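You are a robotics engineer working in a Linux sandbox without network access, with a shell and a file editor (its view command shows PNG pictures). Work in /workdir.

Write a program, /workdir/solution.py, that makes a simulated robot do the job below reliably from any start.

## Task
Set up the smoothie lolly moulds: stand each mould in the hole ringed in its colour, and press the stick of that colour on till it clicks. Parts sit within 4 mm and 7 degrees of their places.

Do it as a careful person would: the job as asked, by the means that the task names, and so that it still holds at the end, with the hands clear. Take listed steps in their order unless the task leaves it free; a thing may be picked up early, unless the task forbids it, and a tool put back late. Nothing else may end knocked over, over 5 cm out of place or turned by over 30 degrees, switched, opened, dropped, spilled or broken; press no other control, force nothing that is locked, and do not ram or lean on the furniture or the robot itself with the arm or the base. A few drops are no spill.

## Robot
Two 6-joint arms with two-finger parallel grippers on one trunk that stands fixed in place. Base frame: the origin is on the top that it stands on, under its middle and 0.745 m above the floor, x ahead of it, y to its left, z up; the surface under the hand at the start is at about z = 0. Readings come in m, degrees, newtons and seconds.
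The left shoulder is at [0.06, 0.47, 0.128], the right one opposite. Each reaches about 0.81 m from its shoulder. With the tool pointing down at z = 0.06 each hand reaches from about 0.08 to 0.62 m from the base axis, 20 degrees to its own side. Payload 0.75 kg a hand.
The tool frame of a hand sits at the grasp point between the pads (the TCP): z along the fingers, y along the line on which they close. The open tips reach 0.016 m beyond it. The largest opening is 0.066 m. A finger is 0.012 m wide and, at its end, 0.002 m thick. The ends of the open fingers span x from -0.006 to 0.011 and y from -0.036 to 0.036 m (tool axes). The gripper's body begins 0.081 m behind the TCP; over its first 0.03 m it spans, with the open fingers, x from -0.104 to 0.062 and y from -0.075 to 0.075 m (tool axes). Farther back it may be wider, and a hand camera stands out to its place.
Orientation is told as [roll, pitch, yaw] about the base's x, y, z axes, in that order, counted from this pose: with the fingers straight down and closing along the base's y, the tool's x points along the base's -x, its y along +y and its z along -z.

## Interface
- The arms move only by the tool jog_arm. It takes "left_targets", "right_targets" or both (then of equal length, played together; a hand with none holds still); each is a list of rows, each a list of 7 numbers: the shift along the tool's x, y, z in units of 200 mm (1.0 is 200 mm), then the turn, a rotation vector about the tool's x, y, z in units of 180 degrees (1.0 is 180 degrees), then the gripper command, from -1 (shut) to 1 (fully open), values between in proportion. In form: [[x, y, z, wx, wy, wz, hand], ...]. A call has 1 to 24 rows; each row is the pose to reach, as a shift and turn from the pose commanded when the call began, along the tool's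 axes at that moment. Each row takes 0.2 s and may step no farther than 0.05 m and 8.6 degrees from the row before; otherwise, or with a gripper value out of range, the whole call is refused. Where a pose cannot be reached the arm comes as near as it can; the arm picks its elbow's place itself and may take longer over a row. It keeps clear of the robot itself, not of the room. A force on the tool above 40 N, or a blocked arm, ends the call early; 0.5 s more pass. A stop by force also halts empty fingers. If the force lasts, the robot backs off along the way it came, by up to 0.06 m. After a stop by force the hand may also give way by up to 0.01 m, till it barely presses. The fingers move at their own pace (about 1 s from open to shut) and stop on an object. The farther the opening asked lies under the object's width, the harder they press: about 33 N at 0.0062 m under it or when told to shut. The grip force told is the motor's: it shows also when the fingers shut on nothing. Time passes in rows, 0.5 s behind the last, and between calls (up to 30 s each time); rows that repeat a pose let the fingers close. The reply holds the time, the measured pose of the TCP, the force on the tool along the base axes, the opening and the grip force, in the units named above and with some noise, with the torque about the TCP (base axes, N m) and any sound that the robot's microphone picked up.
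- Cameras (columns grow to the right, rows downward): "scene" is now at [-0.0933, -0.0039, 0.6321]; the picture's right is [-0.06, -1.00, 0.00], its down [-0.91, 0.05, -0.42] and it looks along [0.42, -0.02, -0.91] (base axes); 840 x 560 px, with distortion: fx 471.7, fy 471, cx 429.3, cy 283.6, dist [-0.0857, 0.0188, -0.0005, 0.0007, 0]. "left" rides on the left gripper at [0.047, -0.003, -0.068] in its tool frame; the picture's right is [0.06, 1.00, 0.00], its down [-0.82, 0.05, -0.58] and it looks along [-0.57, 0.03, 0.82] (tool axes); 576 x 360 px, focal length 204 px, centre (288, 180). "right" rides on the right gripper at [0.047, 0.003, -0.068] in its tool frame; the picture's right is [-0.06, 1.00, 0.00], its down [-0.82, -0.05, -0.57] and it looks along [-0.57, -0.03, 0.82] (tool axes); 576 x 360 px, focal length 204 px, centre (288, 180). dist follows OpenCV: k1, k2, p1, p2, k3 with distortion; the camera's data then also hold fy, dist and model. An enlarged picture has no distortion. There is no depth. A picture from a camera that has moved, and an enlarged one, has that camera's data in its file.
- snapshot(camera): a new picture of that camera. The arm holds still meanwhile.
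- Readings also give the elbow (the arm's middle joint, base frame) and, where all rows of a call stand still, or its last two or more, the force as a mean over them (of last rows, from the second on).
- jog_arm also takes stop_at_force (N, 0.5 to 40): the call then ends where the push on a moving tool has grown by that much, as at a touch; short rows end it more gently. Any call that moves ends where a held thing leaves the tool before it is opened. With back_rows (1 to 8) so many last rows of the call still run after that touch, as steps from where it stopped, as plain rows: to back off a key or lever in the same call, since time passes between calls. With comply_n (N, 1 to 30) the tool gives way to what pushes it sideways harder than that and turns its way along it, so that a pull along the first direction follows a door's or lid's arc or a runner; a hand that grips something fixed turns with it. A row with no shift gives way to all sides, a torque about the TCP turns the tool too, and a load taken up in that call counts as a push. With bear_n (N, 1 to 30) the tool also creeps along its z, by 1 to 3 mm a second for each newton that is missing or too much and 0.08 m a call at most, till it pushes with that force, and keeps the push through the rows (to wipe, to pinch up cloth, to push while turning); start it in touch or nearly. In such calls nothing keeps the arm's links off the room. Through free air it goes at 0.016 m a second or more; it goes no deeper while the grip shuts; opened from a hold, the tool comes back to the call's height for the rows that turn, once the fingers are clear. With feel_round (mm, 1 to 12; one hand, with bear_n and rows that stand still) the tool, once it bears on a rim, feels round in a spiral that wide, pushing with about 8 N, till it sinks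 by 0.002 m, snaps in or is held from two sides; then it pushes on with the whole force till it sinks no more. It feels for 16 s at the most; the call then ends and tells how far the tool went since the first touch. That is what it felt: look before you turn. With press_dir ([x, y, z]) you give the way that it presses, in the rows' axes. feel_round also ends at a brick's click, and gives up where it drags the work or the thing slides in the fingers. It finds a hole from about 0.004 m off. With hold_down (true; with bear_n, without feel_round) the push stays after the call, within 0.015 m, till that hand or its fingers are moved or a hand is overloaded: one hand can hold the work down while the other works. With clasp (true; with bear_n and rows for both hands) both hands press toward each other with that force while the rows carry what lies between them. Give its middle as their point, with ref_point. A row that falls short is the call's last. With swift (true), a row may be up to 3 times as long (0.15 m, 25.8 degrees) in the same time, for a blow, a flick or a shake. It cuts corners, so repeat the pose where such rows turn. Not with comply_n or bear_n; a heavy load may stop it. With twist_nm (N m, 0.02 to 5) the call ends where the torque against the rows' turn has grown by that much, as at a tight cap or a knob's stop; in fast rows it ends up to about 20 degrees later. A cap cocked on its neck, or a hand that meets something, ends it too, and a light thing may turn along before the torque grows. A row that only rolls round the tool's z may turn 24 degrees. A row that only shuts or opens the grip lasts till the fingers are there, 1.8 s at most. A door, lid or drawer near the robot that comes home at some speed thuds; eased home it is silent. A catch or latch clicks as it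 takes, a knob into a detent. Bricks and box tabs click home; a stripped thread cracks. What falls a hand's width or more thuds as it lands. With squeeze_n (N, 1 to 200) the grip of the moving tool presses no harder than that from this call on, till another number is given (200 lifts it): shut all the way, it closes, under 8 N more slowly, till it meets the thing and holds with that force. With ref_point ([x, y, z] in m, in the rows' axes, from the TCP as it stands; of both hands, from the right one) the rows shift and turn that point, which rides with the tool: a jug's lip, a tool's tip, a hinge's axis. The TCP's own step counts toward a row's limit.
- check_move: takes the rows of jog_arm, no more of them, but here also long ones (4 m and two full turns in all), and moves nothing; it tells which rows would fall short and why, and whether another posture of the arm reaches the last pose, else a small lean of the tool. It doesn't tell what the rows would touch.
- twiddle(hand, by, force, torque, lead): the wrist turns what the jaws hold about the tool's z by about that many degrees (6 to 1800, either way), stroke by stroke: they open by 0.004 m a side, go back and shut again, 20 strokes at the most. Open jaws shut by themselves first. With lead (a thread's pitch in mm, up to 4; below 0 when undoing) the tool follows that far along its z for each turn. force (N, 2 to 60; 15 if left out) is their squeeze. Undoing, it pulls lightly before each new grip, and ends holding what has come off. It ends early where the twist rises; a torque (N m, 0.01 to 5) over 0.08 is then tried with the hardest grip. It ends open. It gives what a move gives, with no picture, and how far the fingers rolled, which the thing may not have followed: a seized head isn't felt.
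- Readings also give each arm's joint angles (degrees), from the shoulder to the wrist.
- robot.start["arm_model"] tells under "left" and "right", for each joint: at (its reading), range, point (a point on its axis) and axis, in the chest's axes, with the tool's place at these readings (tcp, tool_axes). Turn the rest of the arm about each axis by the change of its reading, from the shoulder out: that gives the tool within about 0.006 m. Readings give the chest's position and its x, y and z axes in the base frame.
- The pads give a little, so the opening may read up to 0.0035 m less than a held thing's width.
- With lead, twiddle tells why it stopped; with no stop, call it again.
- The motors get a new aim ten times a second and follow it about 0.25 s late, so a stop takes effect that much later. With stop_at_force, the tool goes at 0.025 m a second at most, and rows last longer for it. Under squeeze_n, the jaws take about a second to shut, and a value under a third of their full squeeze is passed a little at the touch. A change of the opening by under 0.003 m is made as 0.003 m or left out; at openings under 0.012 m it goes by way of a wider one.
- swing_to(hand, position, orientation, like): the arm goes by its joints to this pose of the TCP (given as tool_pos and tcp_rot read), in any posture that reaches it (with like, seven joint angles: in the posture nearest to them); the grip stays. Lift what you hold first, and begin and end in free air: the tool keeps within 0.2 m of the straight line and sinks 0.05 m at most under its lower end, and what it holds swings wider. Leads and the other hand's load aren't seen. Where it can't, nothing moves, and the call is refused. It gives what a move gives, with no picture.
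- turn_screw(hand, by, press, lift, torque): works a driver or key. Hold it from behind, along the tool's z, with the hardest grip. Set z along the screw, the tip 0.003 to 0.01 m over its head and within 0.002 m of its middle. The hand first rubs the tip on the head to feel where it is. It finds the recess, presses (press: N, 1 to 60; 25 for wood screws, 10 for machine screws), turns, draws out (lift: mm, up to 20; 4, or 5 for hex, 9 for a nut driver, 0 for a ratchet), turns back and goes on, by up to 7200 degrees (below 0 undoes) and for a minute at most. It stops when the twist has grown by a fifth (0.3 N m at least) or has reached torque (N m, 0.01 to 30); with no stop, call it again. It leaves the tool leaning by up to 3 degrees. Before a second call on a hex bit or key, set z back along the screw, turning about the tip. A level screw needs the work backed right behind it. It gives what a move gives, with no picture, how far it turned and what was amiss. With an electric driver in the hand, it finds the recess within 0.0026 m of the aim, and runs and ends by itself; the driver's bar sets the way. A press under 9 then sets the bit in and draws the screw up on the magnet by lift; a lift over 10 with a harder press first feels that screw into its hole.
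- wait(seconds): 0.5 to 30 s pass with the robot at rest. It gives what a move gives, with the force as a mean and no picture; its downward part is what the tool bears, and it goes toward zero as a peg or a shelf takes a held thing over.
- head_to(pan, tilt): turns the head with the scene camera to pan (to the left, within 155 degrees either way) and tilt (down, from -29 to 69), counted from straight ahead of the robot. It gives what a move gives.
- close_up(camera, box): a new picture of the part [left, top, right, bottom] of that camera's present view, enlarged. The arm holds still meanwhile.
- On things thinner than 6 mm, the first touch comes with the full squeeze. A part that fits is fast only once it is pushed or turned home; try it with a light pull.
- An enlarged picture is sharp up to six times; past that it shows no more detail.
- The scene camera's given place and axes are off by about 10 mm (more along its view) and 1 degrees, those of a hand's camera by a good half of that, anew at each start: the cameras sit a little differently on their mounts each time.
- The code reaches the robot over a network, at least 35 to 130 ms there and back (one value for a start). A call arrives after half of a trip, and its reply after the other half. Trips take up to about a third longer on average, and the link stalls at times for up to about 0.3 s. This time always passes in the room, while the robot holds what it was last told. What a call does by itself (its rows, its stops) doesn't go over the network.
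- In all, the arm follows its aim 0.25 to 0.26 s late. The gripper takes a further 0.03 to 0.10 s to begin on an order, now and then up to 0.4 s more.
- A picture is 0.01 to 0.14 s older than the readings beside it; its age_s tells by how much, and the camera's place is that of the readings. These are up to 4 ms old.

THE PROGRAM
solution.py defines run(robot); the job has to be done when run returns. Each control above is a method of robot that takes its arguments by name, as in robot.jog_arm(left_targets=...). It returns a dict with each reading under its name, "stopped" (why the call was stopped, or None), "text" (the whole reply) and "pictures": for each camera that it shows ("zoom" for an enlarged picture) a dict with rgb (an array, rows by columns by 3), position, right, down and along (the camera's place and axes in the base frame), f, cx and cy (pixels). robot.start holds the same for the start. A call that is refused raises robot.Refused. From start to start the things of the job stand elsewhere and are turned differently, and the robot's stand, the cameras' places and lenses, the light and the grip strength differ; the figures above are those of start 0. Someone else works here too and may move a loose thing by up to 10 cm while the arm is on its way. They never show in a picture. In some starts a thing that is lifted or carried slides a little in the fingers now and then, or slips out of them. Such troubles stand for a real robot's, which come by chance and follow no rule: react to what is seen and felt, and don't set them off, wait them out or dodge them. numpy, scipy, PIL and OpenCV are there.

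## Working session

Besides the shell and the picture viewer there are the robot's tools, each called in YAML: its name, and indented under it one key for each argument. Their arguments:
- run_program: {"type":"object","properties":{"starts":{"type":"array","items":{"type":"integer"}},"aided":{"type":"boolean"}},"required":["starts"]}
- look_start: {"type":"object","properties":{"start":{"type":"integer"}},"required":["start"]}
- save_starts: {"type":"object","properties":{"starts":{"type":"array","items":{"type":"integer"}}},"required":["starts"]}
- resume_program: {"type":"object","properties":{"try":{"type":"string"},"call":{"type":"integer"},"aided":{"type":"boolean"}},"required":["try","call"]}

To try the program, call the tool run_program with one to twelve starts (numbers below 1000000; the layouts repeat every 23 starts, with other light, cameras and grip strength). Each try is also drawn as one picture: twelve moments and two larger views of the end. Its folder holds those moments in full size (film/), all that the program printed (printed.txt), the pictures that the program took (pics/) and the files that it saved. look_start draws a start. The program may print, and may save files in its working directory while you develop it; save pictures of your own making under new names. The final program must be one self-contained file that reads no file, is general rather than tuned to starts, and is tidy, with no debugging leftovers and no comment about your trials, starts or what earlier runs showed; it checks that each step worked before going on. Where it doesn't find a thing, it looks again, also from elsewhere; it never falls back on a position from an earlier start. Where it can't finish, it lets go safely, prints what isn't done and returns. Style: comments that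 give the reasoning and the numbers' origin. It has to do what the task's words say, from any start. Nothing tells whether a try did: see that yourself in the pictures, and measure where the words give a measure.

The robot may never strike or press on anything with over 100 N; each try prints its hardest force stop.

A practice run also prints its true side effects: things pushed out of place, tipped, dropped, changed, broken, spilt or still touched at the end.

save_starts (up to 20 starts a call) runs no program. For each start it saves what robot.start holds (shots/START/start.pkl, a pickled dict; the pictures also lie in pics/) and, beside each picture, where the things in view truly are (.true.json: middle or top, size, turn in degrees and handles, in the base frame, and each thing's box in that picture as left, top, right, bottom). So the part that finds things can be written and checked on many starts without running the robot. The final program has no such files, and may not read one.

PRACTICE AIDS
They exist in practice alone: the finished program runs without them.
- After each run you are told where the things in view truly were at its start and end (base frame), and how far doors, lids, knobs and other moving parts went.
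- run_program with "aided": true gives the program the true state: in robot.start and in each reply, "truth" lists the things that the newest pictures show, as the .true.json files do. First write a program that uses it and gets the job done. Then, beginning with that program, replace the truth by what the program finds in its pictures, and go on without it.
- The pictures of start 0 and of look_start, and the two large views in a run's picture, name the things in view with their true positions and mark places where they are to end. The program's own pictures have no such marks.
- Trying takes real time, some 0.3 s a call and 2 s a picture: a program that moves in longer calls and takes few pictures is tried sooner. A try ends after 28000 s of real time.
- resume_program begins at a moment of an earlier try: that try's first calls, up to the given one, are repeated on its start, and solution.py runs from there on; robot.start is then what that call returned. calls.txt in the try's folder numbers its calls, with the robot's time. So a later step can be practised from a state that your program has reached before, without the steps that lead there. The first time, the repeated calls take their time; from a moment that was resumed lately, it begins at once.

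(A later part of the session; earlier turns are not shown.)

run_program:
  starts: [2000,2001,2002,2003,2004,2005,2006,2007,2008,2009,2010,2011]

```text
start 2000: the program ran to its end; ended at 590 s after 383 calls; force stops 0; side effects: none; picture: runs/027_start2000/film.png
truly, at the start (base frame, m): red lolly mould middle [0.299, 0.149, 0.055], turned 127.0 degrees; orange lolly mould middle [0.184, 0.204, 0.055], turned 115.0 degrees; yellow lolly mould middle [0.339, 0.065, 0.055], turned 36.0 degrees; green lolly mould middle [0.344, 0.35, 0.018], turned 15.0 degrees; blue lolly mould middle [0.048, 0.17, 0.018], turned -100.0 degrees; purple lolly mould middle [0.295, 0.304, 0.043], turned -150.0 degrees; red lolly stick middle [0.246, -0.285, 0.076], turned -102.0 degrees; orange lolly stick middle [0.321, -0.285, 0.076], turned -79.0 degrees; yellow lolly stick middle [0.171, -0.205, 0.076], turned -86.0 degrees; green lolly stick middle [0.171, -0.285, 0.076], turned -93.0 degrees; blue lolly stick middle [0.246, -0.205, 0.076], turned -100.0 degrees; purple lolly stick middle [0.321, -0.205, 0.076], turned -77.0 degrees; lolly leaflet middle [0.499, 0.009, 0.133], turned -88.0 degrees; lolly stand middle [0.226, -0.03, 0.037], turned -90.0 degrees; grey drying board middle [0.246, -0.03, 0.039], turned -90.0 degrees; green towel middle [0.311, -0.568, 0.021], its own corners [[0.351, -0.657, 0.001], [0.276, -0.655, 0.004], [0.221, -0.626, 0.003], [0.349, -0.492, 0.002]], 21% lying open
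truly, at the end (base frame, m): red lolly mould middle [0.192, 0.039, 0.061], turned 34.0 degrees; orange lolly mould middle [0.192, -0.029, 0.061], turned 27.0 degrees; yellow lolly mould middle [0.193, -0.098, 0.061], turned 50.0 degrees; green lolly mould middle [0.26, 0.039, 0.061], turned 135.0 degrees; blue lolly mould middle [0.26, -0.029, 0.061], turned -135.0 degrees; purple lolly mould middle [0.26, -0.098, 0.061], turned 136.0 degrees; red lolly stick middle [0.192, 0.039, 0.097], turned -90.0 degrees; orange lolly stick middle [0.192, -0.029, 0.097], turned -90.0 degrees; yellow lolly stick middle [0.193, -0.098, 0.097], turned -90.0 degrees; green lolly stick middle [0.26, 0.039, 0.097], turned -90.0 degrees; blue lolly stick middle [0.26, -0.029, 0.097], turned -90.0 degrees; purple lolly stick middle [0.26, -0.098, 0.097], turned -90.0 degrees; green towel middle [0.311, -0.568, 0.021], its own corners [[0.351, -0.657, 0.001], [0.276, -0.655, 0.004], [0.221, -0.626, 0.003], [0.349, -0.492, 0.002]], 21% lying open
All six moulds stand in their holes, with their sticks clicked on.

start 2001: the program ran to its end; ended at 528 s after 374 calls; force stops 0; side effects: none; picture: runs/027_start2001/film.png
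truly, at the start (base frame, m): red lolly mould middle [0.281, 0.194, 0.055], turned 122.0 degrees; orange lolly mould middle [0.097, 0.244, 0.043], turned -5.0 degrees; yellow lolly mould middle [0.34, -0.022, 0.055], turned -28.0 degrees; green lolly mould middle [0.402, 0.276, 0.043], turned 2.0 degrees; blue lolly mould middle [0.199, 0.234, 0.055], turned 123.0 degrees; purple lolly mould middle [0.288, 0.347, 0.043], turned -69.0 degrees; red lolly stick middle [0.246, -0.235, 0.076], turned -102.0 degrees; orange lolly stick middle [0.321, -0.235, 0.076], turned -79.0 degrees; yellow lolly stick middle [0.171, -0.155, 0.076], turned -86.0 degrees; green lolly stick middle [0.171, -0.235, 0.076], turned -93.0 degrees; blue lolly stick middle [0.246, -0.155, 0.076], turned -100.0 degrees; purple lolly stick middle [0.321, -0.155, 0.076], turned -77.0 degrees; lolly stand middle [0.226, 0.02, 0.037], turned -90.0 degrees; grey drying board middle [0.246, 0.02, 0.039], turned -90.0 degrees; lolly leaflet middle [0.514, -0.007, 0.133], turned -90.0 degrees; green towel middle [0.311, -0.518, 0.021], its own corners [[0.351, -0.607, 0.001], [0.276, -0.605, 0.004], [0.221, -0.576, 0.003], [0.349, -0.442, 0.002]], 21% lying open
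truly, at the end (base frame, m): red lolly mould middle [0.193, 0.088, 0.061], turned 30.0 degrees; orange lolly mould middle [0.192, 0.02, 0.061], turned -4.0 degrees; yellow lolly mould middle [0.192, -0.047, 0.061], turned 45.0 degrees; green lolly mould middle [0.26, 0.088, 0.061], turned -27.0 degrees; blue lolly mould middle [0.261, 0.021, 0.061], turned 120.0 degrees; purple lolly mould middle [0.261, -0.047, 0.061], turned -112.0 degrees; red lolly stick middle [0.193, 0.088, 0.097], turned -91.0 degrees; orange lolly stick middle [0.192, 0.02, 0.097], turned -91.0 degrees; yellow lolly stick middle [0.192, -0.047, 0.097], turned -90.0 degrees; green lolly stick middle [0.26, 0.088, 0.097], turned -91.0 degrees; blue lolly stick middle [0.261, 0.021, 0.097], turned -91.0 degrees; purple lolly stick middle [0.261, -0.047, 0.097], turned -90.0 degrees; green towel middle [0.311, -0.518, 0.021], its own corners [[0.351, -0.607, 0.001], [0.276, -0.605, 0.004], [0.221, -0.576, 0.003], [0.349, -0.442, 0.002]], 21% lying open
All six moulds stand in their holes, with their sticks clicked on.

start 2002: the program ran to its end; ended at 549 s after 397 calls; force stops 0; side effects: none; picture: runs/027_start2002/film.png
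truly, at the start (base frame, m): red lolly mould middle [0.341, 0.072, 0.055], turned 156.0 degrees; orange lolly mould middle [0.074, 0.295, 0.043], turned -117.0 degrees; yellow lolly mould middle [0.355, 0.205, 0.055], turned -44.0 degrees; green lolly mould middle [0.302, 0.36, 0.055], turned -170.0 degrees; blue lolly mould middle [0.15, 0.256, 0.055], turned 35.0 degrees; purple lolly mould middle [0.384, 0.397, 0.043], turned -105.0 degrees; red lolly stick middle [0.246, -0.185, 0.076], turned -102.0 degrees; orange lolly stick middle [0.321, -0.185, 0.076], turned -79.0 degrees; yellow lolly stick middle [0.171, -0.105, 0.076], turned -86.0 degrees; green lolly stick middle [0.171, -0.185, 0.076], turned -93.0 degrees; blue lolly stick middle [0.246, -0.105, 0.076], turned -100.0 degrees; purple lolly stick middle [0.321, -0.105, 0.076], turned -77.0 degrees; lolly stand middle [0.226, 0.07, 0.037], turned -90.0 degrees; lolly leaflet middle [0.513, 0.125, 0.133], turned -93.0 degrees; grey drying board middle [0.246, 0.07, 0.039], turned -90.0 degrees; green towel middle [0.311, -0.468, 0.021], its own corners [[0.352, -0.556, 0.001], [0.276, -0.555, 0.004], [0.221, -0.526, 0.003], [0.349, -0.392, 0.002]], 21% lying open
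truly, at the end (base frame, m): red lolly mould middle [0.193, 0.138, 0.061], turned 166.0 degrees; orange lolly mould middle [0.192, 0.07, 0.061], turned -23.0 degrees; yellow lolly mould middle [0.193, 0.003, 0.061], turned -147.0 degrees; green lolly mould middle [0.261, 0.139, 0.061], turned 160.0 degrees; blue lolly mould middle [0.26, 0.07, 0.061], turned 32.0 degrees; purple lolly mould middle [0.261, 0.002, 0.061], turned -164.0 degrees; red lolly stick middle [0.193, 0.138, 0.097], turned -89.0 degrees; orange lolly stick middle [0.192, 0.071, 0.097], turned -90.0 degrees; yellow lolly stick middle [0.193, 0.003, 0.097], turned -90.0 degrees; green lolly stick middle [0.261, 0.139, 0.097], turned -91.0 degrees; blue lolly stick middle [0.26, 0.07, 0.097], turned -90.0 degrees; purple lolly stick middle [0.261, 0.002, 0.097], turned -90.0 degrees; green towel middle [0.311, -0.468, 0.021], its own corners [[0.352, -0.556, 0.001], [0.276, -0.555, 0.004], [0.221, -0.526, 0.003], [0.349, -0.392, 0.002]], 21% lying open
All six moulds stand in their holes, with their sticks clicked on.

start 2003: the program ran to its end; ended at 592 s after 429 calls; force stops 0; side effects: none; picture: runs/027_start2003/film.png
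truly, at the start (base frame, m): red lolly mould middle [0.363, 0.202, 0.055], turned -7.0 degrees; orange lolly mould middle [0.091, 0.256, 0.043], turned -131.0 degrees; yellow lolly mould middle [0.246, 0.2, 0.055], turned -90.0 degrees; green lolly mould middle [0.347, 0.361, 0.043], turned -93.0 degrees; blue lolly mould middle [0.168, 0.2, 0.055], turned -90.0 degrees; purple lolly mould middle [0.273, 0.389, 0.018], turned 168.0 degrees; red lolly stick middle [0.246, -0.235, 0.076], turned -102.0 degrees; orange lolly stick middle [0.321, -0.235, 0.076], turned -79.0 degrees; yellow lolly stick middle [0.171, -0.155, 0.076], turned -86.0 degrees; green lolly stick middle [0.171, -0.235, 0.076], turned -93.0 degrees; blue lolly stick middle [0.246, -0.155, 0.076], turned -100.0 degrees; purple lolly stick middle [0.321, -0.155, 0.076], turned -77.0 degrees; lolly leaflet middle [0.516, 0.019, 0.133], turned -86.0 degrees; grey drying board middle [0.246, 0.02, 0.039], turned -90.0 degrees; lolly stand middle [0.226, 0.02, 0.037], turned -90.0 degrees
truly, at the end (base frame, m): red lolly mould middle [0.192, 0.088, 0.061], turned -52.0 degrees; orange lolly mould middle [0.192, 0.021, 0.061], turned -75.0 degrees; yellow lolly mould middle [0.192, -0.047, 0.061], turned -165.0 degrees; green lolly mould middle [0.26, 0.089, 0.061], turned -146.0 degrees; blue lolly mould middle [0.261, 0.02, 0.061], turned -74.0 degrees; purple lolly mould middle [0.26, -0.048, 0.061], turned -97.0 degrees; red lolly stick middle [0.192, 0.088, 0.097], turned -89.0 degrees; orange lolly stick middle [0.192, 0.021, 0.097], turned -91.0 degrees; yellow lolly stick middle [0.192, -0.047, 0.097], turned -90.0 degrees; green lolly stick middle [0.26, 0.089, 0.097], turned -90.0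 degrees; blue lolly stick middle [0.261, 0.02, 0.097], turned -90.0 degrees; purple lolly stick middle [0.26, -0.048, 0.097], turned -90.0 degrees; green towel middle [0.311, -0.518, 0.021], its own corners [[0.352, -0.606, 0.001], [0.276, -0.605, 0.004], [0.221, -0.576, 0.003], [0.349, -0.442, 0.002]], 21% lying open
All six moulds stand in their holes, with their sticks clicked on.

start 2004: the program ran to its end; ended at 549 s after 407 calls; force stops 0; side effects: none; picture: runs/027_start2004/film.png
truly, at the start (base frame, m): red lolly mould middle [0.337, 0.023, 0.055], turned 110.0 degrees; orange lolly mould middle [0.152, 0.326, 0.055], turned -119.0 degrees; yellow lolly mould middle [0.232, 0.169, 0.055], turned 78.0 degrees; green lolly mould middle [0.276, 0.3, 0.055], turned -173.0 degrees; blue lolly mould middle [0.135, 0.206, 0.055], turned 118.0 degrees; purple lolly mould middle [0.322, 0.37, 0.043], turned -171.0 degrees; red lolly stick middle [0.246, -0.235, 0.076], turned -102.0 degrees; orange lolly stick middle [0.321, -0.235, 0.076], turned -79.0 degrees; yellow lolly stick middle [0.171, -0.155, 0.076], turned -86.0 degrees; green lolly stick middle [0.171, -0.235, 0.076], turned -93.0 degrees; blue lolly stick middle [0.246, -0.155, 0.076], turned -100.0 degrees; purple lolly stick middle [0.321, -0.155, 0.076], turned -77.0 degrees; lolly leaflet middle [0.497, 0.079, 0.133], turned -89.0 degrees; lolly stand middle [0.226, 0.02, 0.037], turned -90.0 degrees; grey drying board middle [0.246, 0.02, 0.039], turned -90.0 degrees; green towel middle [0.311, -0.518, 0.021], its own corners [[0.351, -0.607, 0.001], [0.276, -0.605, 0.004], [0.221, -0.576, 0.003], [0.349, -0.442, 0.002]], 21% lying open
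truly, at the end (base frame, m): red lolly mould middle [0.192, 0.088, 0.061], turned 69.0 degrees; orange lolly mould middle [0.191, 0.019, 0.061], turned 168.0 degrees; yellow lolly mould middle [0.192, -0.047, 0.061], turned -1.0 degrees; green lolly mould middle [0.26, 0.089, 0.061], turned 158.0 degrees; blue lolly mould middle [0.261, 0.021, 0.061], turned 164.0 degrees; purple lolly mould middle [0.26, -0.048, 0.061], turned 133.0 degrees; red lolly stick middle [0.192, 0.088, 0.097], turned -90.0 degrees; orange lolly stick middle [0.191, 0.019, 0.097], turned -90.0 degrees; yellow lolly stick middle [0.192, -0.047, 0.097], turned -90.0 degrees; green lolly stick middle [0.26, 0.089, 0.097], turned -90.0 degrees; blue lolly stick middle [0.261, 0.021, 0.097], turned -90.0 degrees; purple lolly stick middle [0.26, -0.048, 0.097], turned -90.0 degrees; green towel middle [0.311, -0.518, 0.021], its own corners [[0.351, -0.607, 0.001], [0.276, -0.605, 0.004], [0.221, -0.576, 0.003], [0.349, -0.442, 0.002]], 21% lying open
All six moulds stand in their holes, with their sticks clicked on.

start 2005: the program ran to its end; ended at 601 s after 411 calls; force stops 0; side effects: none; picture: runs/027_start2005/film.png
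truly, at the start (base frame, m): red lolly mould middle [0.338, 0.117, 0.055], turned -146.0 degrees; orange lolly mould middle [0.207, 0.332, 0.018], turned 16.0 degrees; yellow lolly mould middle [0.253, 0.117, 0.055], turned -115.0 degrees; green lolly mould middle [0.339, 0.322, 0.043], turned -153.0 degrees; blue lolly mould middle [0.13, 0.14, 0.055], turned 44.0 degrees; purple lolly mould middle [0.366, 0.23, 0.055], turned -44.0 degrees; red lolly stick middle [0.246, -0.285, 0.076], turned -102.0 degrees; orange lolly stick middle [0.321, -0.285, 0.076], turned -79.0 degrees; yellow lolly stick middle [0.171, -0.205, 0.076], turned -86.0 degrees; green lolly stick middle [0.171, -0.285, 0.076], turned -93.0 degrees; blue lolly stick middle [0.246, -0.205, 0.076], turned -100.0 degrees; purple lolly stick middle [0.321, -0.205, 0.076], turned -77.0 degrees; lolly leaflet middle [0.492, -0.088, 0.133], turned -90.0 degrees; lolly stand middle [0.226, -0.03, 0.037], turned -90.0 degrees; grey drying board middle [0.246, -0.03, 0.039], turned -90.0 degrees
truly, at the end (base frame, m): red lolly mould middle [0.192, 0.039, 0.061], turned 138.0 degrees; orange lolly mould middle [0.192, -0.03, 0.061], turned -176.0 degrees; yellow lolly mould middle [0.192, -0.098, 0.061], turned -125.0 degrees; green lolly mould middle [0.26, 0.038, 0.061], turned 177.0 degrees; blue lolly mould middle [0.261, -0.029, 0.061], turned 93.0 degrees; purple lolly mould middle [0.26, -0.098, 0.061], turned -84.0 degrees; red lolly stick middle [0.192, 0.039, 0.097], turned -90.0 degrees; orange lolly stick middle [0.192, -0.03, 0.097], turned -90.0 degrees; yellow lolly stick middle [0.192, -0.098, 0.097], turned -90.0 degrees; green lolly stick middle [0.26, 0.038, 0.097], turned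 -90.0 degrees; blue lolly stick middle [0.261, -0.029, 0.097], turned -90.0 degrees; purple lolly stick middle [0.26, -0.098, 0.097], turned -91.0 degrees; green towel middle [0.311, -0.568, 0.021], its own corners [[0.351, -0.657, 0.001], [0.276, -0.655, 0.004], [0.221, -0.626, 0.003], [0.349, -0.492, 0.002]], 21% lying open
All six moulds stand in their holes, with their sticks clicked on.

start 2006: the program ran to its end; ended at 525 s after 409 calls; force stops 0; side effects: none; picture: runs/027_start2006/film.png
truly, at the start (base frame, m): red lolly mould middle [0.325, 0.217, 0.055], turned -93.0 degrees; orange lolly mould middle [0.122, 0.264, 0.055], turned -67.0 degrees; yellow lolly mould middle [0.257, 0.168, 0.055], turned -155.0 degrees; green lolly mould middle [0.359, 0.297, 0.055], turned -89.0 degrees; blue lolly mould middle [0.168, 0.2, 0.055], turned -90.0 degrees; purple lolly mould middle [0.287, 0.287, 0.055], turned 151.0 degrees; red lolly stick middle [0.246, -0.235, 0.076], turned -102.0 degrees; orange lolly stick middle [0.321, -0.235, 0.076], turned -79.0 degrees; yellow lolly stick middle [0.171, -0.155, 0.076], turned -86.0 degrees; green lolly stick middle [0.171, -0.235, 0.076], turned -93.0 degrees; blue lolly stick middle [0.246, -0.155, 0.076], turned -100.0 degrees; purple lolly stick middle [0.321, -0.155, 0.076], turned -77.0 degrees; grey drying board middle [0.246, 0.02, 0.039], turned -90.0 degrees; lolly leaflet middle [0.497, 0.009, 0.133], turned -91.0 degrees; lolly stand middle [0.226, 0.02, 0.037], turned -90.0 degrees; green towel middle [0.311, -0.518, 0.021], its own corners [[0.351, -0.607, 0.001], [0.276, -0.605, 0.004], [0.221, -0.576, 0.003], [0.349, -0.442, 0.002]], 21% lying open
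truly, at the end (base frame, m): red lolly mould middle [0.193, 0.089, 0.061], turned -133.0 degrees; orange lolly mould middle [0.192, 0.02, 0.061], turned -112.0 degrees; yellow lolly mould middle [0.192, -0.048, 0.061], turned 114.0 degrees; green lolly mould middle [0.261, 0.089, 0.061], turned -122.0 degrees; blue lolly mould middle [0.259, 0.02, 0.061], turned -89.0 degrees; purple lolly mould middle [0.26, -0.047, 0.061], turned 122.0 degrees; red lolly stick middle [0.193, 0.089, 0.097], turned -91.0 degrees; orange lolly stick middle [0.192, 0.02, 0.097], turned -90.0 degrees; yellow lolly stick middle [0.192, -0.048, 0.097], turned -90.0 degrees; green lolly stick middle [0.261, 0.089, 0.097], turned -91.0 degrees; blue lolly stick middle [0.259, 0.02, 0.097], turned -90.0 degrees; purple lolly stick middle [0.26, -0.047, 0.097], turned -91.0 degrees; green towel middle [0.311, -0.518, 0.021], its own corners [[0.351, -0.607, 0.001], [0.276, -0.605, 0.004], [0.221, -0.576, 0.003], [0.349, -0.442, 0.002]], 21% lying open
the red stick is not where it was expected
All six moulds stand in their holes, with their sticks clicked on.

start 2007: the program ran to its end; ended at 563 s after 418 calls; force stops 0; side effects: none; picture: runs/027_start2007/film.png
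truly, at the start (base frame, m): red lolly mould middle [0.332, -0.046, 0.055], turned -175.0 degrees; orange lolly mould middle [0.082, 0.283, 0.043], turned 75.0 degrees; yellow lolly mould middle [0.246, 0.2, 0.055], turned -90.0 degrees; green lolly mould middle [0.391, 0.348, 0.043], turned -94.0 degrees; blue lolly mould middle [0.183, 0.227, 0.055], turned -93.0 degrees; purple lolly mould middle [0.392, 0.278, 0.043], turned -162.0 degrees; red lolly stick middle [0.246, -0.235, 0.076], turned -102.0 degrees; orange lolly stick middle [0.321, -0.235, 0.076], turned -79.0 degrees; yellow lolly stick middle [0.171, -0.155, 0.076], turned -86.0 degrees; green lolly stick middle [0.171, -0.235, 0.076], turned -93.0 degrees; blue lolly stick middle [0.246, -0.155, 0.076], turned -100.0 degrees; purple lolly stick middle [0.321, -0.155, 0.076], turned -77.0 degrees; lolly stand middle [0.226, 0.02, 0.037], turned -90.0 degrees; grey drying board middle [0.246, 0.02, 0.039], turned -90.0 degrees; lolly leaflet middle [0.518, -0.05, 0.133], turned -94.0 degrees; green towel middle [0.311, -0.518, 0.021], its own corners [[0.351, -0.607, 0.001], [0.276, -0.605, 0.004], [0.221, -0.576, 0.003], [0.349, -0.442, 0.002]], 21% lying open
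truly, at the end (base frame, m): red lolly mould middle [0.193, 0.088, 0.061], turned 125.0 degrees; orange lolly mould middle [0.193, 0.021, 0.061], turned 107.0 degrees; yellow lolly mould middle [0.192, -0.047, 0.061], turned 177.0 degrees; green lolly mould middle [0.26, 0.088, 0.061], turned -123.0 degrees; blue lolly mould middle [0.261, 0.021, 0.061], turned -105.0 degrees; purple lolly mould middle [0.26, -0.048, 0.061], turned 159.0 degrees; red lolly stick middle [0.193, 0.088, 0.097], turned -90.0 degrees; orange lolly stick middle [0.193, 0.021, 0.097], turned -90.0 degrees; yellow lolly stick middle [0.192, -0.047, 0.097], turned -90.0 degrees; green lolly stick middle [0.26, 0.088, 0.097], turned -90.0 degrees; blue lolly stick middle [0.261, 0.021, 0.097], turned -91.0 degrees; purple lolly stick middle [0.26, -0.048, 0.097], turned -90.0 degrees; green towel middle [0.311, -0.518, 0.021], its own corners [[0.351, -0.607, 0.001], [0.276, -0.605, 0.004], [0.221, -0.576, 0.003], [0.349, -0.442, 0.002]], 21% lying open
All six moulds stand in their holes, with their sticks clicked on.

start 2008: the program ran to its end; ended at 564 s after 404 calls; force stops 0; side effects: none; picture: runs/027_start2008/film.png
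truly, at the start (base frame, m): red lolly mould middle [0.347, 0.183, 0.055], turned 158.0 degrees; orange lolly mould middle [0.196, 0.381, 0.018], turned 5.0 degrees; yellow lolly mould middle [0.262, 0.173, 0.055], turned -92.0 degrees; green lolly mould middle [0.355, 0.352, 0.043], turned 155.0 degrees; blue lolly mould middle [0.121, 0.184, 0.055], turned 130.0 degrees; purple lolly mould middle [0.273, 0.379, 0.043], turned -112.0 degrees; red lolly stick middle [0.246, -0.235, 0.076], turned -102.0 degrees; orange lolly stick middle [0.321, -0.235, 0.076], turned -79.0 degrees; yellow lolly stick middle [0.171, -0.155, 0.076], turned -86.0 degrees; green lolly stick middle [0.171, -0.235, 0.076], turned -93.0 degrees; blue lolly stick middle [0.246, -0.155, 0.076], turned -100.0 degrees; purple lolly stick middle [0.321, -0.155, 0.076], turned -77.0 degrees; lolly leaflet middle [0.511, -0.072, 0.133], turned -93.0 degrees; lolly stand middle [0.226, 0.02, 0.037], turned -90.0 degrees; grey drying board middle [0.246, 0.02, 0.039], turned -90.0 degrees; green towel middle [0.311, -0.518, 0.021], its own corners [[0.351, -0.607, 0.001], [0.276, -0.605, 0.004], [0.221, -0.576, 0.003], [0.349, -0.442, 0.002]], 21% lying open
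truly, at the end (base frame, m): red lolly mould middle [0.192, 0.088, 0.061], turned 113.0 degrees; orange lolly mould middle [0.193, 0.021, 0.061], turned -105.0 degrees; yellow lolly mould middle [0.192, -0.047, 0.061], turned -172.0 degrees; green lolly mould middle [0.261, 0.088, 0.061], turned 109.0 degrees; blue lolly mould middle [0.26, 0.021, 0.061], turned -171.0 degrees; purple lolly mould middle [0.261, -0.047, 0.061], turned -171.0 degrees; red lolly stick middle [0.192, 0.088, 0.097], turned -91.0 degrees; orange lolly stick middle [0.193, 0.021, 0.097], turned -90.0 degrees; yellow lolly stick middle [0.192, -0.047, 0.097], turned -90.0 degrees; green lolly stick middle [0.261, 0.088, 0.097], turned -90.0 degrees; blue lolly stick middle [0.26, 0.021, 0.097], turned -91.0 degrees; purple lolly stick middle [0.261, -0.047, 0.097], turned -90.0 degrees; green towel middle [0.311, -0.518, 0.021], its own corners [[0.351, -0.607, 0.001], [0.276, -0.605, 0.004], [0.221, -0.576, 0.003], [0.349, -0.442, 0.002]], 21% lying open
All six moulds stand in their holes, with their sticks clicked on.

start 2009: the program ran to its end; ended at 570 s after 394 calls; force stops 0; side effects: none; picture: runs/027_start2009/film.png
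truly, at the start (base frame, m): red lolly mould middle [0.384, 0.173, 0.055], turned -168.0 degrees; orange lolly mould middle [0.128, 0.316, 0.043], turned 71.0 degrees; yellow lolly mould middle [0.296, 0.25, 0.055], turned -90.0 degrees; green lolly mould middle [0.323, 0.426, 0.018], turned 10.0 degrees; blue lolly mould middle [0.218, 0.25, 0.055], turned -90.0 degrees; purple lolly mould middle [0.443, 0.361, 0.043], turned -92.0 degrees; red lolly stick middle [0.296, -0.185, 0.076], turned -102.0 degrees; orange lolly stick middle [0.371, -0.185, 0.076], turned -79.0 degrees; yellow lolly stick middle [0.221, -0.105, 0.076], turned -86.0 degrees; green lolly stick middle [0.221, -0.185, 0.076], turned -93.0 degrees; blue lolly stick middle [0.296, -0.105, 0.076], turned -100.0 degrees; purple lolly stick middle [0.371, -0.105, 0.076], turned -77.0 degrees; lolly stand middle [0.276, 0.07, 0.037], turned -90.0 degrees; grey drying board middle [0.296, 0.07, 0.039], turned -90.0 degrees; lolly leaflet middle [0.56, 0.012, 0.133], turned -90.0 degrees; green towel middle [0.361, -0.468, 0.021], its own corners [[0.401, -0.557, 0.001], [0.326, -0.555, 0.004], [0.271, -0.526, 0.003], [0.399, -0.392, 0.002]], 21% lying open
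truly, at the end (base frame, m): red lolly mould middle [0.243, 0.139, 0.061], turned -167.0 degrees; orange lolly mould middle [0.242, 0.07, 0.061], turned 86.0 degrees; yellow lolly mould middle [0.242, 0.003, 0.061], turned -138.0 degrees; green lolly mould middle [0.31, 0.139, 0.061], turned -166.0 degrees; blue lolly mould middle [0.311, 0.071, 0.061], turned -106.0 degrees; purple lolly mould middle [0.31, 0.002, 0.061], turned -128.0 degrees; red lolly stick middle [0.243, 0.139, 0.097], turned -90.0 degrees; orange lolly stick middle [0.242, 0.07, 0.097], turned -90.0 degrees; yellow lolly stick middle [0.242, 0.003, 0.097], turned -90.0 degrees; green lolly stick middle [0.31, 0.139, 0.097], turned -91.0 degrees; blue lolly stick middle [0.311, 0.071, 0.097], turned -90.0 degrees; purple lolly stick middle [0.31, 0.002, 0.097], turned -90.0 degrees; green towel middle [0.361, -0.468, 0.021], its own corners [[0.401, -0.557, 0.001], [0.326, -0.555, 0.004], [0.271, -0.526, 0.003], [0.399, -0.392, 0.002]], 21% lying open
All six moulds stand in their holes, with their sticks clicked on.

start 2010: the program ran to its end; ended at 509 s after 369 calls; force stops 0; side effects: none; picture: runs/027_start2010/film.png
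truly, at the start (base frame, m): red lolly mould middle [0.393, 0.067, 0.055], turned -141.0 degrees; orange lolly mould middle [0.144, 0.205, 0.043], turned -7.0 degrees; yellow lolly mould middle [0.296, 0.15, 0.055], turned -90.0 degrees; green lolly mould middle [0.455, 0.271, 0.043], turned -46.0 degrees; blue lolly mould middle [0.224, 0.173, 0.055], turned -154.0 degrees; purple lolly mould middle [0.388, 0.232, 0.055], turned 81.0 degrees; red lolly stick middle [0.296, -0.285, 0.076], turned -102.0 degrees; orange lolly stick middle [0.371, -0.285, 0.076], turned -79.0 degrees; yellow lolly stick middle [0.221, -0.205, 0.076], turned -86.0 degrees; green lolly stick middle [0.221, -0.285, 0.076], turned -93.0 degrees; blue lolly stick middle [0.296, -0.205, 0.076], turned -100.0 degrees; purple lolly stick middle [0.371, -0.205, 0.076], turned -77.0 degrees; lolly stand middle [0.276, -0.03, 0.037], turned -90.0 degrees; grey drying board middle [0.296, -0.03, 0.039], turned -90.0 degrees; lolly leaflet middle [0.561, -0.046, 0.133], turned -91.0 degrees
truly, at the end (base frame, m): red lolly mould middle [0.243, 0.039, 0.061], turned -142.0 degrees; orange lolly mould middle [0.243, -0.029, 0.061], turned -10.0 degrees; yellow lolly mould middle [0.243, -0.097, 0.061], turned -135.0 degrees; green lolly mould middle [0.311, 0.038, 0.061], turned -75.0 degrees; blue lolly mould middle [0.311, -0.029, 0.061], turned -162.0 degrees; purple lolly mould middle [0.311, -0.098, 0.061], turned 35.0 degrees; red lolly stick middle [0.243, 0.039, 0.097], turned -90.0 degrees; orange lolly stick middle [0.243, -0.029, 0.097], turned -90.0 degrees; yellow lolly stick middle [0.243, -0.097, 0.097], turned -90.0 degrees; green lolly stick middle [0.311, 0.038, 0.097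], turned -91.0 degrees; blue lolly stick middle [0.311, -0.029, 0.097], turned -91.0 degrees; purple lolly stick middle [0.311, -0.098, 0.097], turned -90.0 degrees; green towel middle [0.361, -0.568, 0.021], its own corners [[0.401, -0.657, 0.001], [0.326, -0.655, 0.004], [0.271, -0.626, 0.003], [0.399, -0.492, 0.002]], 21% lying open
All six moulds stand in their holes, with their sticks clicked on.

start 2011: the program ran to its end; ended at 556 s after 394 calls; force stops 0; side effects: none; picture: runs/027_start2011/film.png
truly, at the start (base frame, m): red lolly mould middle [0.412, 0.153, 0.055], turned -145.0 degrees; orange lolly mould middle [0.29, 0.328, 0.043], turned -150.0 degrees; yellow lolly mould middle [0.287, 0.182, 0.055], turned -156.0 degrees; green lolly mould middle [0.4, 0.229, 0.055], turned -157.0 degrees; blue lolly mould middle [0.101, 0.139, 0.018], turned -88.0 degrees; purple lolly mould middle [0.409, 0.323, 0.043], turned -128.0 degrees; red lolly stick middle [0.296, -0.285, 0.076], turned -102.0 degrees; orange lolly stick middle [0.371, -0.285, 0.076], turned -79.0 degrees; yellow lolly stick middle [0.221, -0.205, 0.076], turned -86.0 degrees; green lolly stick middle [0.221, -0.285, 0.076], turned -93.0 degrees; blue lolly stick middle [0.296, -0.205, 0.076], turned -100.0 degrees; purple lolly stick middle [0.371, -0.205, 0.076], turned -77.0 degrees; lolly stand middle [0.276, -0.03, 0.037], turned -90.0 degrees; grey drying board middle [0.296, -0.03, 0.039], turned -90.0 degrees; lolly leaflet middle [0.567, -0.04, 0.133], turned -89.0 degrees; green towel middle [0.361, -0.568, 0.021], its own corners [[0.401, -0.657, 0.001], [0.326, -0.655, 0.004], [0.271, -0.626, 0.003], [0.399, -0.492, 0.002]], 21% lying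 open
truly, at the end (base frame, m): red lolly mould middle [0.242, 0.039, 0.061], turned -148.0 degrees; orange lolly mould middle [0.243, -0.029, 0.061], turned 147.0 degrees; yellow lolly mould middle [0.243, -0.098, 0.061], turned 160.0 degrees; green lolly mould middle [0.31, 0.039, 0.061], turned 174.0 degrees; blue lolly mould middle [0.311, -0.029, 0.061], turned 87.0 degrees; purple lolly mould middle [0.311, -0.098, 0.061], turned -166.0 degrees; red lolly stick middle [0.242, 0.039, 0.097], turned -90.0 degrees; orange lolly stick middle [0.243, -0.029, 0.097], turned -90.0 degrees; yellow lolly stick middle [0.243, -0.098, 0.097], turned -90.0 degrees; green lolly stick middle [0.31, 0.039, 0.097], turned -90.0 degrees; blue lolly stick middle [0.311, -0.029, 0.097], turned -90.0 degrees; purple lolly stick middle [0.311, -0.098, 0.097], turned -90.0 degrees; green towel middle [0.361, -0.568, 0.021], its own corners [[0.401, -0.657, 0.001], [0.326, -0.655, 0.004], [0.271, -0.626, 0.003], [0.399, -0.492, 0.002]], 21% lying open
the left arm was stopped: stopped in row 6 (left hand): the held thing left the tool; the commanded pose is now the measured one
All six moulds stand in their holes, with their sticks clicked on.
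```

```bash
cd /workdir; grep -n -B14 -A26 SETBACK runs/027_start2006/dbg.txt | cut -c1-170; echo; echo ======; grep -n -B14 -A36 SETBACK runs/027_start2011/dbg.txt | cut -c1-170; grep -h EVENT runs/027*/dbg.txt | cut -c1-200
```

```text
141-[292 p84] spot purple-stick q0.76 n65 d[-0.3 -0.1  0.4] tilt0.1
142-[294 p84] at grasp [-0.1  0.3 -0.8]
143-[295 p84] gripped 0.0108 28
144-[297 p85] hold purple-stick q0.94 n80 d[-0.   0.2  0.7] tilt0.3 [ 2.6  0.  22.6] h90/l0.2
145-[299 p86] hold purple-stick q0.82 n67 d[ 0.  -0.1 -0.2] tilt0.4 [ 2.6  0.  22.7] h90/l-0.1
146-[299 p86] goal purple-mould q0.00 n0 d[0. 0. 0.] tilt0.1
147-[301 p86] over goal [ 0.4 -0.6  2.9]
148-[303 p87] hold purple-stick q0.74 n62 d[-0.   0.   0.1] tilt0.1 [ 2.6  0.  22.6] h90/l-0.1
149-[303 p87] goal purple-mould q0.00 n0 d[0. 0. 0.] tilt0.1
150-[309 p87] entered [-0.8 -0.7  3.7]
151-[310 p87] pressed 6 [-0.8 -0.4  0.8] {'snap'}
152-[314 p88] spot purple-lolly q0.81 n68 d[-0.   0.8 -0.1] tilt1.1
153-[314 p88] carry red-stick right 5.402 [ 249.8 -241.7  108.1] h79/l45.0 [199.5  79.9 104.1] h-1/l180.0
154-[316 p89] spot red-stick q0.93 n27 d[-0.5 -0.2  0.2] tilt0.1
155:[316 p89] SETBACK the red stick is not where it was expected
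156-[319 p91] stand q1.00 n328 [ 0.  0. -0.]
157-[320 p92] confirm purple-lolly q0.97 n152 d[0.3 0.1 0.2] tilt0.2
158-[321 p93] confirm blue-lolly q0.94 n144 d[-0.  -0.2  0.1] tilt0.2
159-[322 p94] confirm green-lolly q0.92 n143 d[0.1 0.1 0.1] tilt0.1
160-[323 p95] confirm yellow-mould q0.97 n220 d[-0.7 -0.1  0.3] tilt0.5
161-[324 p96] confirm orange-mould q0.97 n215 d[-0.6  0.3  0.3] tilt0.3
162-[325 p97] confirm red-mould q0.98 n217 d[ 0.2 -0.2  0.3] tilt0.6
163-[326 p98] confirm yellow-stick q0.90 n158 d[-0.   0.   0.1] tilt0.3
164-[327 p99] confirm orange-stick q0.96 n188 d[ 0.  0. -0.] tilt0.0
165-[328 p100] confirm red-stick q0.96 n185 d[ 0.1 -0.1 -0.1] tilt0.1
166-[328 p100] carry red-stick right 3.058 [ 249.9 -241.5  107.8] h79/l36.0 [199.9  79.8 104.1] h-1/l180.0
167-[330 p101] spot red-stick q1.00 n57 d[-0.6 -0.1  0.6] tilt0.2
168-[332 p102] spot red-stick q0.98 n101 d[ 0.  -0.3  0.2] tilt0.1
169-[336 p102] at grasp [-0.2 -0.3  0.2]
170-[337 p102] gripped 0.0108 27.7
171-[339 p103] hold red-stick q0.82 n113 d[-0.1 -0.1  0.1] tilt0.2 [15.5  0.1 17.6] h90/l-36.0
172-[341 p104] hold red-stick q0.85 n117 d[ 0.  -0.1 -0.1] tilt1.2 [15.6  0.1 17.6] h90/l-36.1
173-[341 p104] goal red-mould q1.00 n36 d[ 0.2 -0.1 -0.4] tilt0.6
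174-[342 p104] over goal [ 0.1 -0.9 -0.1]
175-[344 p105] hold red-stick q0.72 n89 d[ 0. -0. -0.] tilt0.2 [15.6  0.1 17.6] h90/l-36.1
176-[344 p105] goal red-mould q1.00 n40 d[ 0.3 -0.5 -0.2] tilt0.5
177-[346 p105] entered [0.4 0.4 3.9]
178-[347 p105] pressed 6 [0.6 1.9 0.8] {'snap'}
179-[351 p106] spot red-lolly q1.00 n74 d[0.7 0.8 0.9] tilt0.4
180-[351 p106] carry orange-stick right 3.355 [ 323.8 -242.3  108. ] h-255/l36.0 [197.8  12.  104.2] h-1/l180.0
181-[354 p107] spot orange-stick q0.92 n46 d[-0.7 -0.1  0.4] tilt0.1

======
39-[72 p38] hold purple-mould q0.95 n170 d[-0.9  2.5  1.5] tilt2.0 [ 1.5  0.1 -6.5] h-32/l-23.2
40-[72 p38] goal stand q1.00 n78 d[-0.3  0.4 -0.2] tilt0.0
41-[77 p38] over goal [-0.5  0.2  1. ]
42-[79 p39] hold purple-mould q0.94 n131 d[-0.1  0.3  0.1] tilt0.6 [ 1.7  0.1 -6.7] h-32/l-23.5
43-[79 p39] goal stand q1.00 n118 d[-0.5  0.4 -0. ] tilt0.1
44-[83 p39] set down [0.2 0.6 0.1]
45-[86 p40] spot purple-mould q0.98 n134 d[-1.  -0.9  0. ] tilt0.5
46-[87 p40] carry blue-mould left 1.681 [ 55.3 131.2  23.3] h-2/l-30.0 [354.1 369.2  21.6] h-45/l95.0
47-[89 p41] spot blue-mould q0.90 n90 d[ 0.5  0.7 -0.4] tilt84.5
48-[91 p42] spot blue-mould q0.89 n117 d[-0.5  0.2  0.7] tilt84.7
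49-[92 p42] at grasp [ 0.9  0.6 -0.6]
50-[93 p42] gripped 0.0388 17.8
51-[95 p43] hold blue-mould q0.83 n120 d[ 1.4 -0.1 -0.6] tilt83.9 [ 5.3 -0.1  5.4] h-180/l-114.4
52-[96 p43] EVENT jog_arm stopped in row 6 (left hand): the held thing left the tool; the commanded pose is now the measured one None
53:[96 p43] SETBACK the left arm was stopped: stopped in row 6 (left hand): the held thing left the tool; the commanded pose is now the measured one
54-[102 p45] stand q1.00 n532 [-0. -0. -0.]
55-[103 p46] confirm purple-mould q0.99 n227 d[ 0.1 -0.1  0.2] tilt0.3
56-[104 p47] confirm green-mould q0.89 n295 d[ 0.2  0.  -0.1] tilt0.5
57-[105 p48] confirm yellow-mould q0.92 n288 d[-0.   0.   0.1] tilt0.7
58-[106 p49] confirm orange-mould q0.95 n316 d[-0.4 -0.4  0.7] tilt0.1
59-[107 p50] confirm red-mould q0.95 n310 d[ 0.2  0.1 -0.3] tilt0.7
60-[108 p51] confirm purple-stick q0.91 n168 d[-0. -0.  0.] tilt0.1
61-[109 p52] confirm blue-stick q0.96 n173 d[ 0.1 -0.  -0.1] tilt0.0
62-[110 p53] confirm green-stick q0.97 n181 d[-0.   0.   0.1] tilt0.1
63-[111 p54] confirm yellow-stick q0.91 n159 d[-0.1  0.1  0.2] tilt0.2
64-[112 p55] confirm orange-stick q0.93 n180 d[-0.  0.  0.] tilt0.1
65-[113 p56] confirm red-stick q0.97 n181 d[ 0.1 -0.1 -0.1] tilt0.0
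66-[114 p57] locate blue-mould q0.81 n188 tilt85.0 0.01788 3
67-[114 p57] carry blue-mould left 1.127 [128.  180.5  24.3] h28/l-25.0 [295.  -40.4 104. ] h-0/l180.0
68-[117 p58] spot blue-mould q0.98 n111 d[-0.   0.9 -0.1] tilt85.1
69-[119 p59] spot blue-mould q0.96 n141 d[ 0.2  0.  -0.2] tilt85.2
70-[120 p59] at grasp [-0.1  0.9 -0.4]
71-[121 p59] gripped 0.0388 17.2
72-[123 p60] hold blue-mould q0.98 n125 d[-0.4  0.4 -1.2] tilt85.7 [-2.6  0.5  2.7] h1/l-60.5
73-[126 p61] hold blue-mould q0.97 n123 d[-1.3 -1.2 -1.5] tilt1.1 [-2.1  0.5  4.9] h0/l-59.8
74-[126 p61] goal stand q0.95 n40 d[ 0.  -0.2  0.6] tilt0.1
75-[127 p61] over goal [-0.4  0.4  0.3]
76-[129 p62] hold blue-mould q0.96 n109 d[0.7 0.6 0. ] tilt0.2 [-1.7  0.5  4.1] h0/l-59.5
77-[129 p62] goal stand q0.91 n129 d[-0.   0.2  0.2] tilt0.2
78-[131 p62] set down [-0.1 -0.1 -0.2]
79-[134 p63] spot blue-mould q0.99 n132 d[-0.4 -0.4  0.3] tilt0.1
80-[134 p63] carry green-mould left 0.001843 [388.8 216.6  91.9] h-30/l0.0 [295.4  27.6 104. ] h-0/l180.0
81-[137 p64] spot green-mould q0.99 n135 d[0.5 0.6 0.7] tilt0.2
82-[139 p65] spot green-mould q0.97 n154 d[-0.4  0.2  0.3] tilt0.1
83-[141 p65] at grasp [-0.5  0.5  1.1]
84-[142 p65] gripped 0.0367 17.5
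85-[144 p66] hold green-mould q0.93 n156 d[ 0.9 -0.4 -0.6] tilt0.7 [ 2.4  0.1 -6.6] h-30/l0.4
86-[146 p67] hold green-mould q0.93 n156 d[-0.  -0.1 -0.1] tilt0.6 [ 2.4  0.  -6.6] h-30/l0.3
87-[146 p67] goal stand q1.00 n162 d[-0.2  0.2  0.1] tilt0.1
88-[147 p67] over goal [-0.4  1.1 -1.1]
89-[149 p68] hold green-mould q0.88 n128 d[-0.1 -0.   0. ] tilt0.4 [ 2.4 -0.  -6.6] h-30/l-0.3
[96 p43] EVENT jog_arm stopped in row 6 (left hand): the held thing left the tool; the commanded pose is now the measured one None
```

View /workdir/runs/027_start2011/film.png

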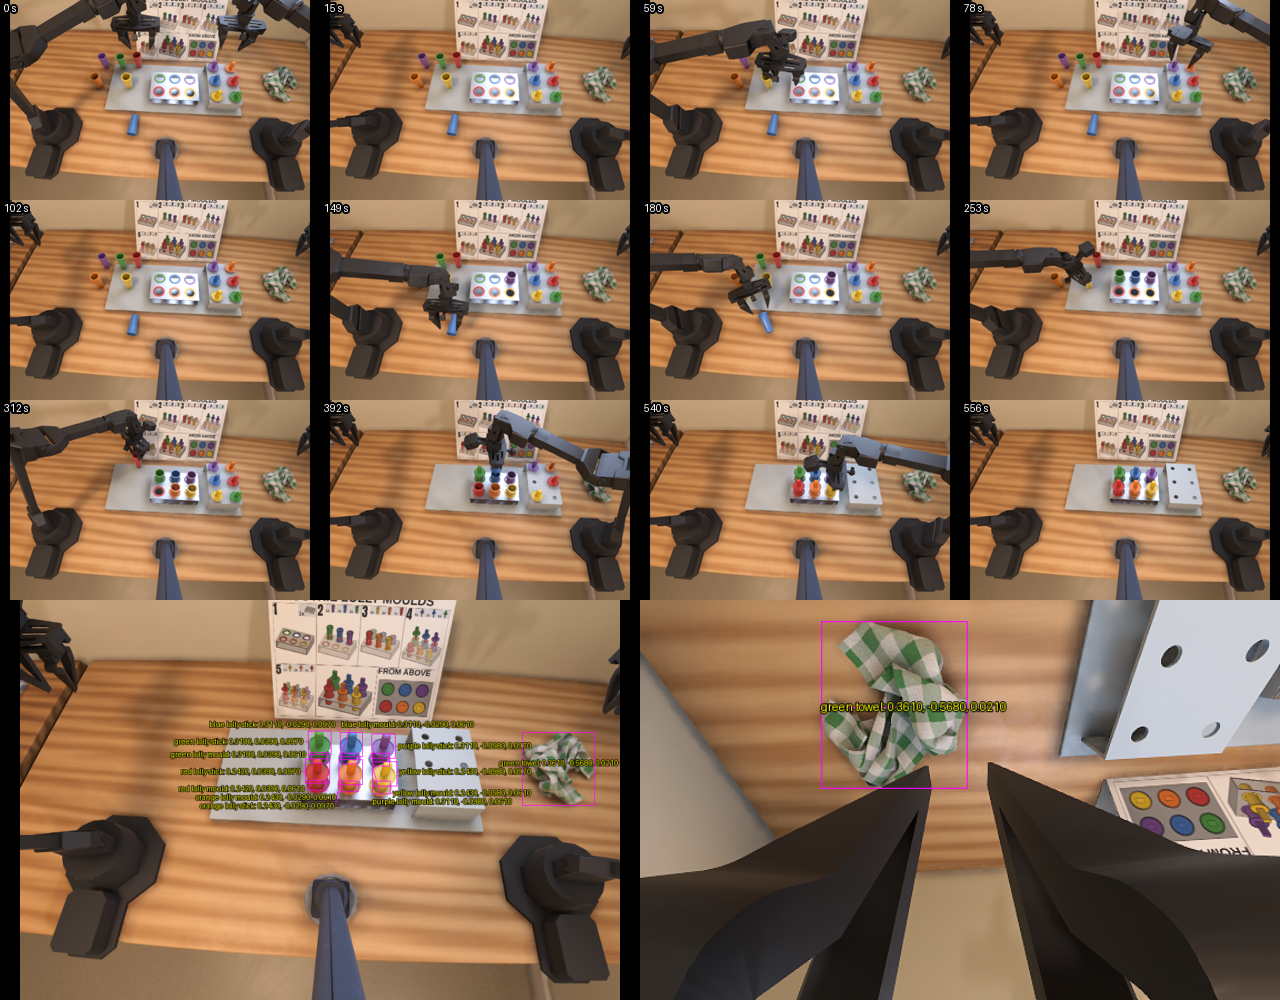

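```bash
cd /workdir; cat dev/load.py | head -40; sed -n 93,102p runs/027_start2011/calls.txt | cut -c1-200; ls runs/027_start2011 runs/027_start2011/pics | head -70 | tr '\n' ' '; cat runs/027_start2011/printed.txt
```

```text
import glob,pickle,json,sys,time
def _load(g,upto='z'):
    for f in sorted(glob.glob('/workdir/src/*.py')):
        if f.split('/')[-1][0]<=upto: exec(compile(open(f).read(),f,'exec'),g)
_load(globals())
np.set_printoptions(suppress=True,linewidth=170,precision=2)
def rpose(r,h): return frame(Rotation.from_euler('xyz',r[h+'_tcp_rot'],degrees=True).as_matrix()@np.diag([-1.,1,-1]),r[h+'_tool_pos'])
def draw(view,items,scale=1,others=()):
    im=cv2.resize(np.clip(view.rgb,0,255).astype(np.uint8)[:,:,::-1],None,fx=scale,fy=scale,interpolation=cv2.INTER_CUBIC).copy()
    for thing,pose in items:
        for e in visible_edges(view,thing,pose,[o for o in others if o is not thing]):
            px=view.project(e.points); off,_,w=find_edge(view,e,px,2)
            for p,o,ww in zip(px,off,w):
                c=(255,255,255) if ww>0.2 and abs(o)<1.2 else (0,0,0) if e.tint!='dark' else (0,0,255)
                cv2.circle(im,tuple(np.rint(((p+.5)*scale-.5)*8).astype(int).tolist()),6,c,-1,cv2.LINE_AA,3)
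    for b in view.blinds: cv2.polylines(im,[np.clip((b+.5)*scale,-1e5,1e5).astype(np.int32)],True,(255,255,0),1)
    return im
exec(compile(open('/workdir/dev/hooks.py').read(),'hooks','exec'),globals())
def rundir(run):
    a=str(run).split('_'); return glob.glob(f'/workdir/runs/{int(a[0]):03d}_start'+(a[1] if a[1:] else '*'))[0]
def read_log(run):
    f=open(rundir(run)+'/log.pkl','rb'); L=[]
    while True:
        try: L.append(pickle.load(f))
        except EOFError: return L
def unpack(r):
    r=dict(r); r['pictures']={n:dict(p,rgb=cv2.imdecode(p['rgb'],1)) for n,p in r.get('pictures',{}).items()}; return r
class Done(BaseException): pass
class Replay:
    class Refused(Exception): pass
    def __init__(s,run,upto=1e9): s.L=read_log(run); s.i=0; s.start=unpack(s.L[0][2]); s.upto=upto
    def __getattr__(s,name):
        def call(**k):
            pic=('snapshot','close_up')
            if s.i+1>=len(s.L) or s.i+1>s.upto: raise Done()
            if s.L[s.i+1][0]!=name:
                if name in pic:
                    while s.i+1<len(s.L) and s.L[s.i+1][0] not in pic:
                        s.i+=1
                        if 'left_tool_pos' in s.L[s.i][2]: STATE['job'].link.reading=unpack(s.L[s.i][2])
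93 153.9 s jog_arm
94 156.2 s jog_arm
95 156.3 s snapshot
96 160.3 s jog_arm
97 161.9 s wait
98 163.8 s jog_arm
99 169.0 s jog_arm
100 170.6 s jog_arm
101 170.7 s snapshot
102 170.7 s close_up
runs/027_start2011: calls.txt cases.pkl dbg.txt film film.png log.pkl pics printed.txt solution.py state114.pkl state134.pkl state156.pkl state184.pkl state207.pkl state225.pkl state256.pkl state283.pkl state313.pkl state335.pkl state360.pkl state385.pkl state394.pkl state57.pkl state86.pkl  runs/027_start2011/pics: 000_left.json 000_left.png 000_right.json 000_right.png 000_scene.json 000_scene.png 004_scene.json 004_scene.png 005_zoom.json 005_zoom.png 006_scene.json 006_scene.png 007_zoom.json 007_zoom.png 008_zoom.json 008_zoom.png 009_zoom.json 009_zoom.png 010_zoom.json 010_zoom.png 011_zoom.json 011_zoom.png 012_zoom.json 012_zoom.png 014_zoom.json 014_zoom.png 015_zoom.json 015_zoom.png 016_zoom.json 016_zoom.png 017_zoom.json 017_zoom.png 018_zoom.json 018_zoom.png 020_zoom.json 020_zoom.png 021_zoom.json 021_zoom.png 025_left.json 025_left.png 029_left.json 029_left.png 031_left.json the left arm was stopped: stopped in row 6 (left hand): the held thing left the tool; the commanded pose is now the measured one
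All six moulds stand in their holes, with their sticks clicked on.
```

```bash
cd /workdir; python3 - <<'E'
import pickle,numpy as np
L=[]
f=open('runs/027_start2011/log.pkl','rb')
try:
    while 1: L.append(pickle.load(f))
except EOFError: pass
for i in range(92,100):
    n,k,r=L[i]
    print(i,n,{a:(len(b) if isinstance(b,list) else b) for a,b in k.items()},r.get('clock'),r.get('left_tool_pos'),r.get('left_tcp_rot'),r.get('left_width'),r.get('left_finger_force'),r.get('left_wrist_force'),r.get('stopped'),r.get('heard'))
print(np.round(np.array(L[96][1]['left_targets'])[:8]*[200,200,200,180,180,180,1],1))
print(L[96][2]['text'])
import cv2
for i in (95,):
    p=L[i][2]['pictures']['left']; cv2.imwrite('/tmp/a.png',cv2.resize(cv2.imdecode(p['rgb'],1)[...,::-1],None,fx=1.6,fy=1.6))
E
```

```text
92 jog_arm {'left_targets': 5} 151.9 [0.0741, 0.1477, 0.0254] [2.3, 31.8, -1.0] 0.0598 0.2 [1.0, -0.5, 4.6] None None
93 jog_arm {'left_targets': 3, 'squeeze_n': 20} 153.9 [0.0729, 0.1488, 0.0238] [2.7, 32.1, -0.9] 0.0388 17.8 [1.1, -1.4, 1.7] None None
94 jog_arm {'left_targets': 9} 156.2 [0.0735, 0.1494, 0.0931] [2.5, 32.1, -1.2] 0.0388 17.2 [-0.5, -1.4, -6.8] None None
95 snapshot {'camera': 'left'} None None None None None None None None
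96 jog_arm {'left_targets': 23} 160.3 [0.1465, 0.1623, 0.1279] [4.0, 27.9, 24.8] 0.0 26.2 [-0.1, 1.0, -2.0] stopped in row 6 (left hand): the held thing left the tool; the commanded pose is now the measured one None
97 wait {'seconds': 1} 161.9 [0.146, 0.1619, 0.1282] [3.9, 28.2, 24.6] 0.0 26.0 [-0.7, -1.8, -0.3] None None
98 jog_arm {'left_targets': 7} 163.8 [0.1463, 0.1618, 0.1796] [4.1, 28.0, 24.6] 0.0 26.1 [0.5, -2.4, -5.2] None None
99 jog_arm {'left_targets': 23} 169.0 [0.3233, 0.4478, 0.2509] [-5.1, 4.6, 2.9] 0.0 25.7 [1.6, -0.5, -5.5] None None
[[  7.8   0.3 -12.7  -0.   -0.    0.   -1. ]
 [ 15.6   1.3 -25.4  -0.1  -0.1   0.   -1. ]
 [ -2.1   5.9 -34.3   2.9  -0.8  -6.5  -1. ]
 [-17.9   9.6 -45.    6.   -1.6 -12.5  -1. ]
 [-33.6  14.6 -55.7   9.1  -2.2 -18.6  -1. ]
 [-49.   20.7 -66.2  12.3  -2.7 -24.7  -1. ]
 [-64.1  28.  -76.5  15.4  -3.  -30.8  -1. ]
 [-78.8  36.4 -86.6  18.6  -3.3 -36.9  -1. ]]
clock: 160.3
left_tool_pos: [0.1465, 0.1623, 0.1279]
left_tcp_rot: [4.0, 27.9, 24.8]
left_wrist_force: [-0.1, 1.0, -2.0]
left_torque: [-0.19, -0.08, 0.11]
left_width: 0.0
left_finger_force: 26.2
left_joint angles: [57.8, 0.0, 0.0, 114.5, 28.0, 75.7, 72.0]
left_elbow: [0.092, 0.4199, 0.4282]
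right_tool_pos: [0.317, -0.4907, 0.2705]
right_tcp_rot: [0.6, 0.2, 1.9]
right_wrist_force: [1.2, 0.0, 0.4]
right_torque: [0.02, -0.02, 0.03]
right_width: 0.0661
right_finger_force: 0.1
right_joint angles: [-5.0, -18.5, 0.0, 101.1, 0.6, 97.7, -7.0]
right_elbow: [0.021, -0.467, 0.4311]
left joints allow a turn about the tool's z of: [240.0, -100.0]
chest position: [0.0001, 0.0001, 0.128]
chest axes: [[1.0, 0.0, 0.0], [0.0, 1.0, 0.0], [0.0, 0.0, 1.0]]
head pan, tilt: [2.4, 64.8]
stopped in row 6 (left hand): the held thing left the tool; the commanded pose is now the measured one
```

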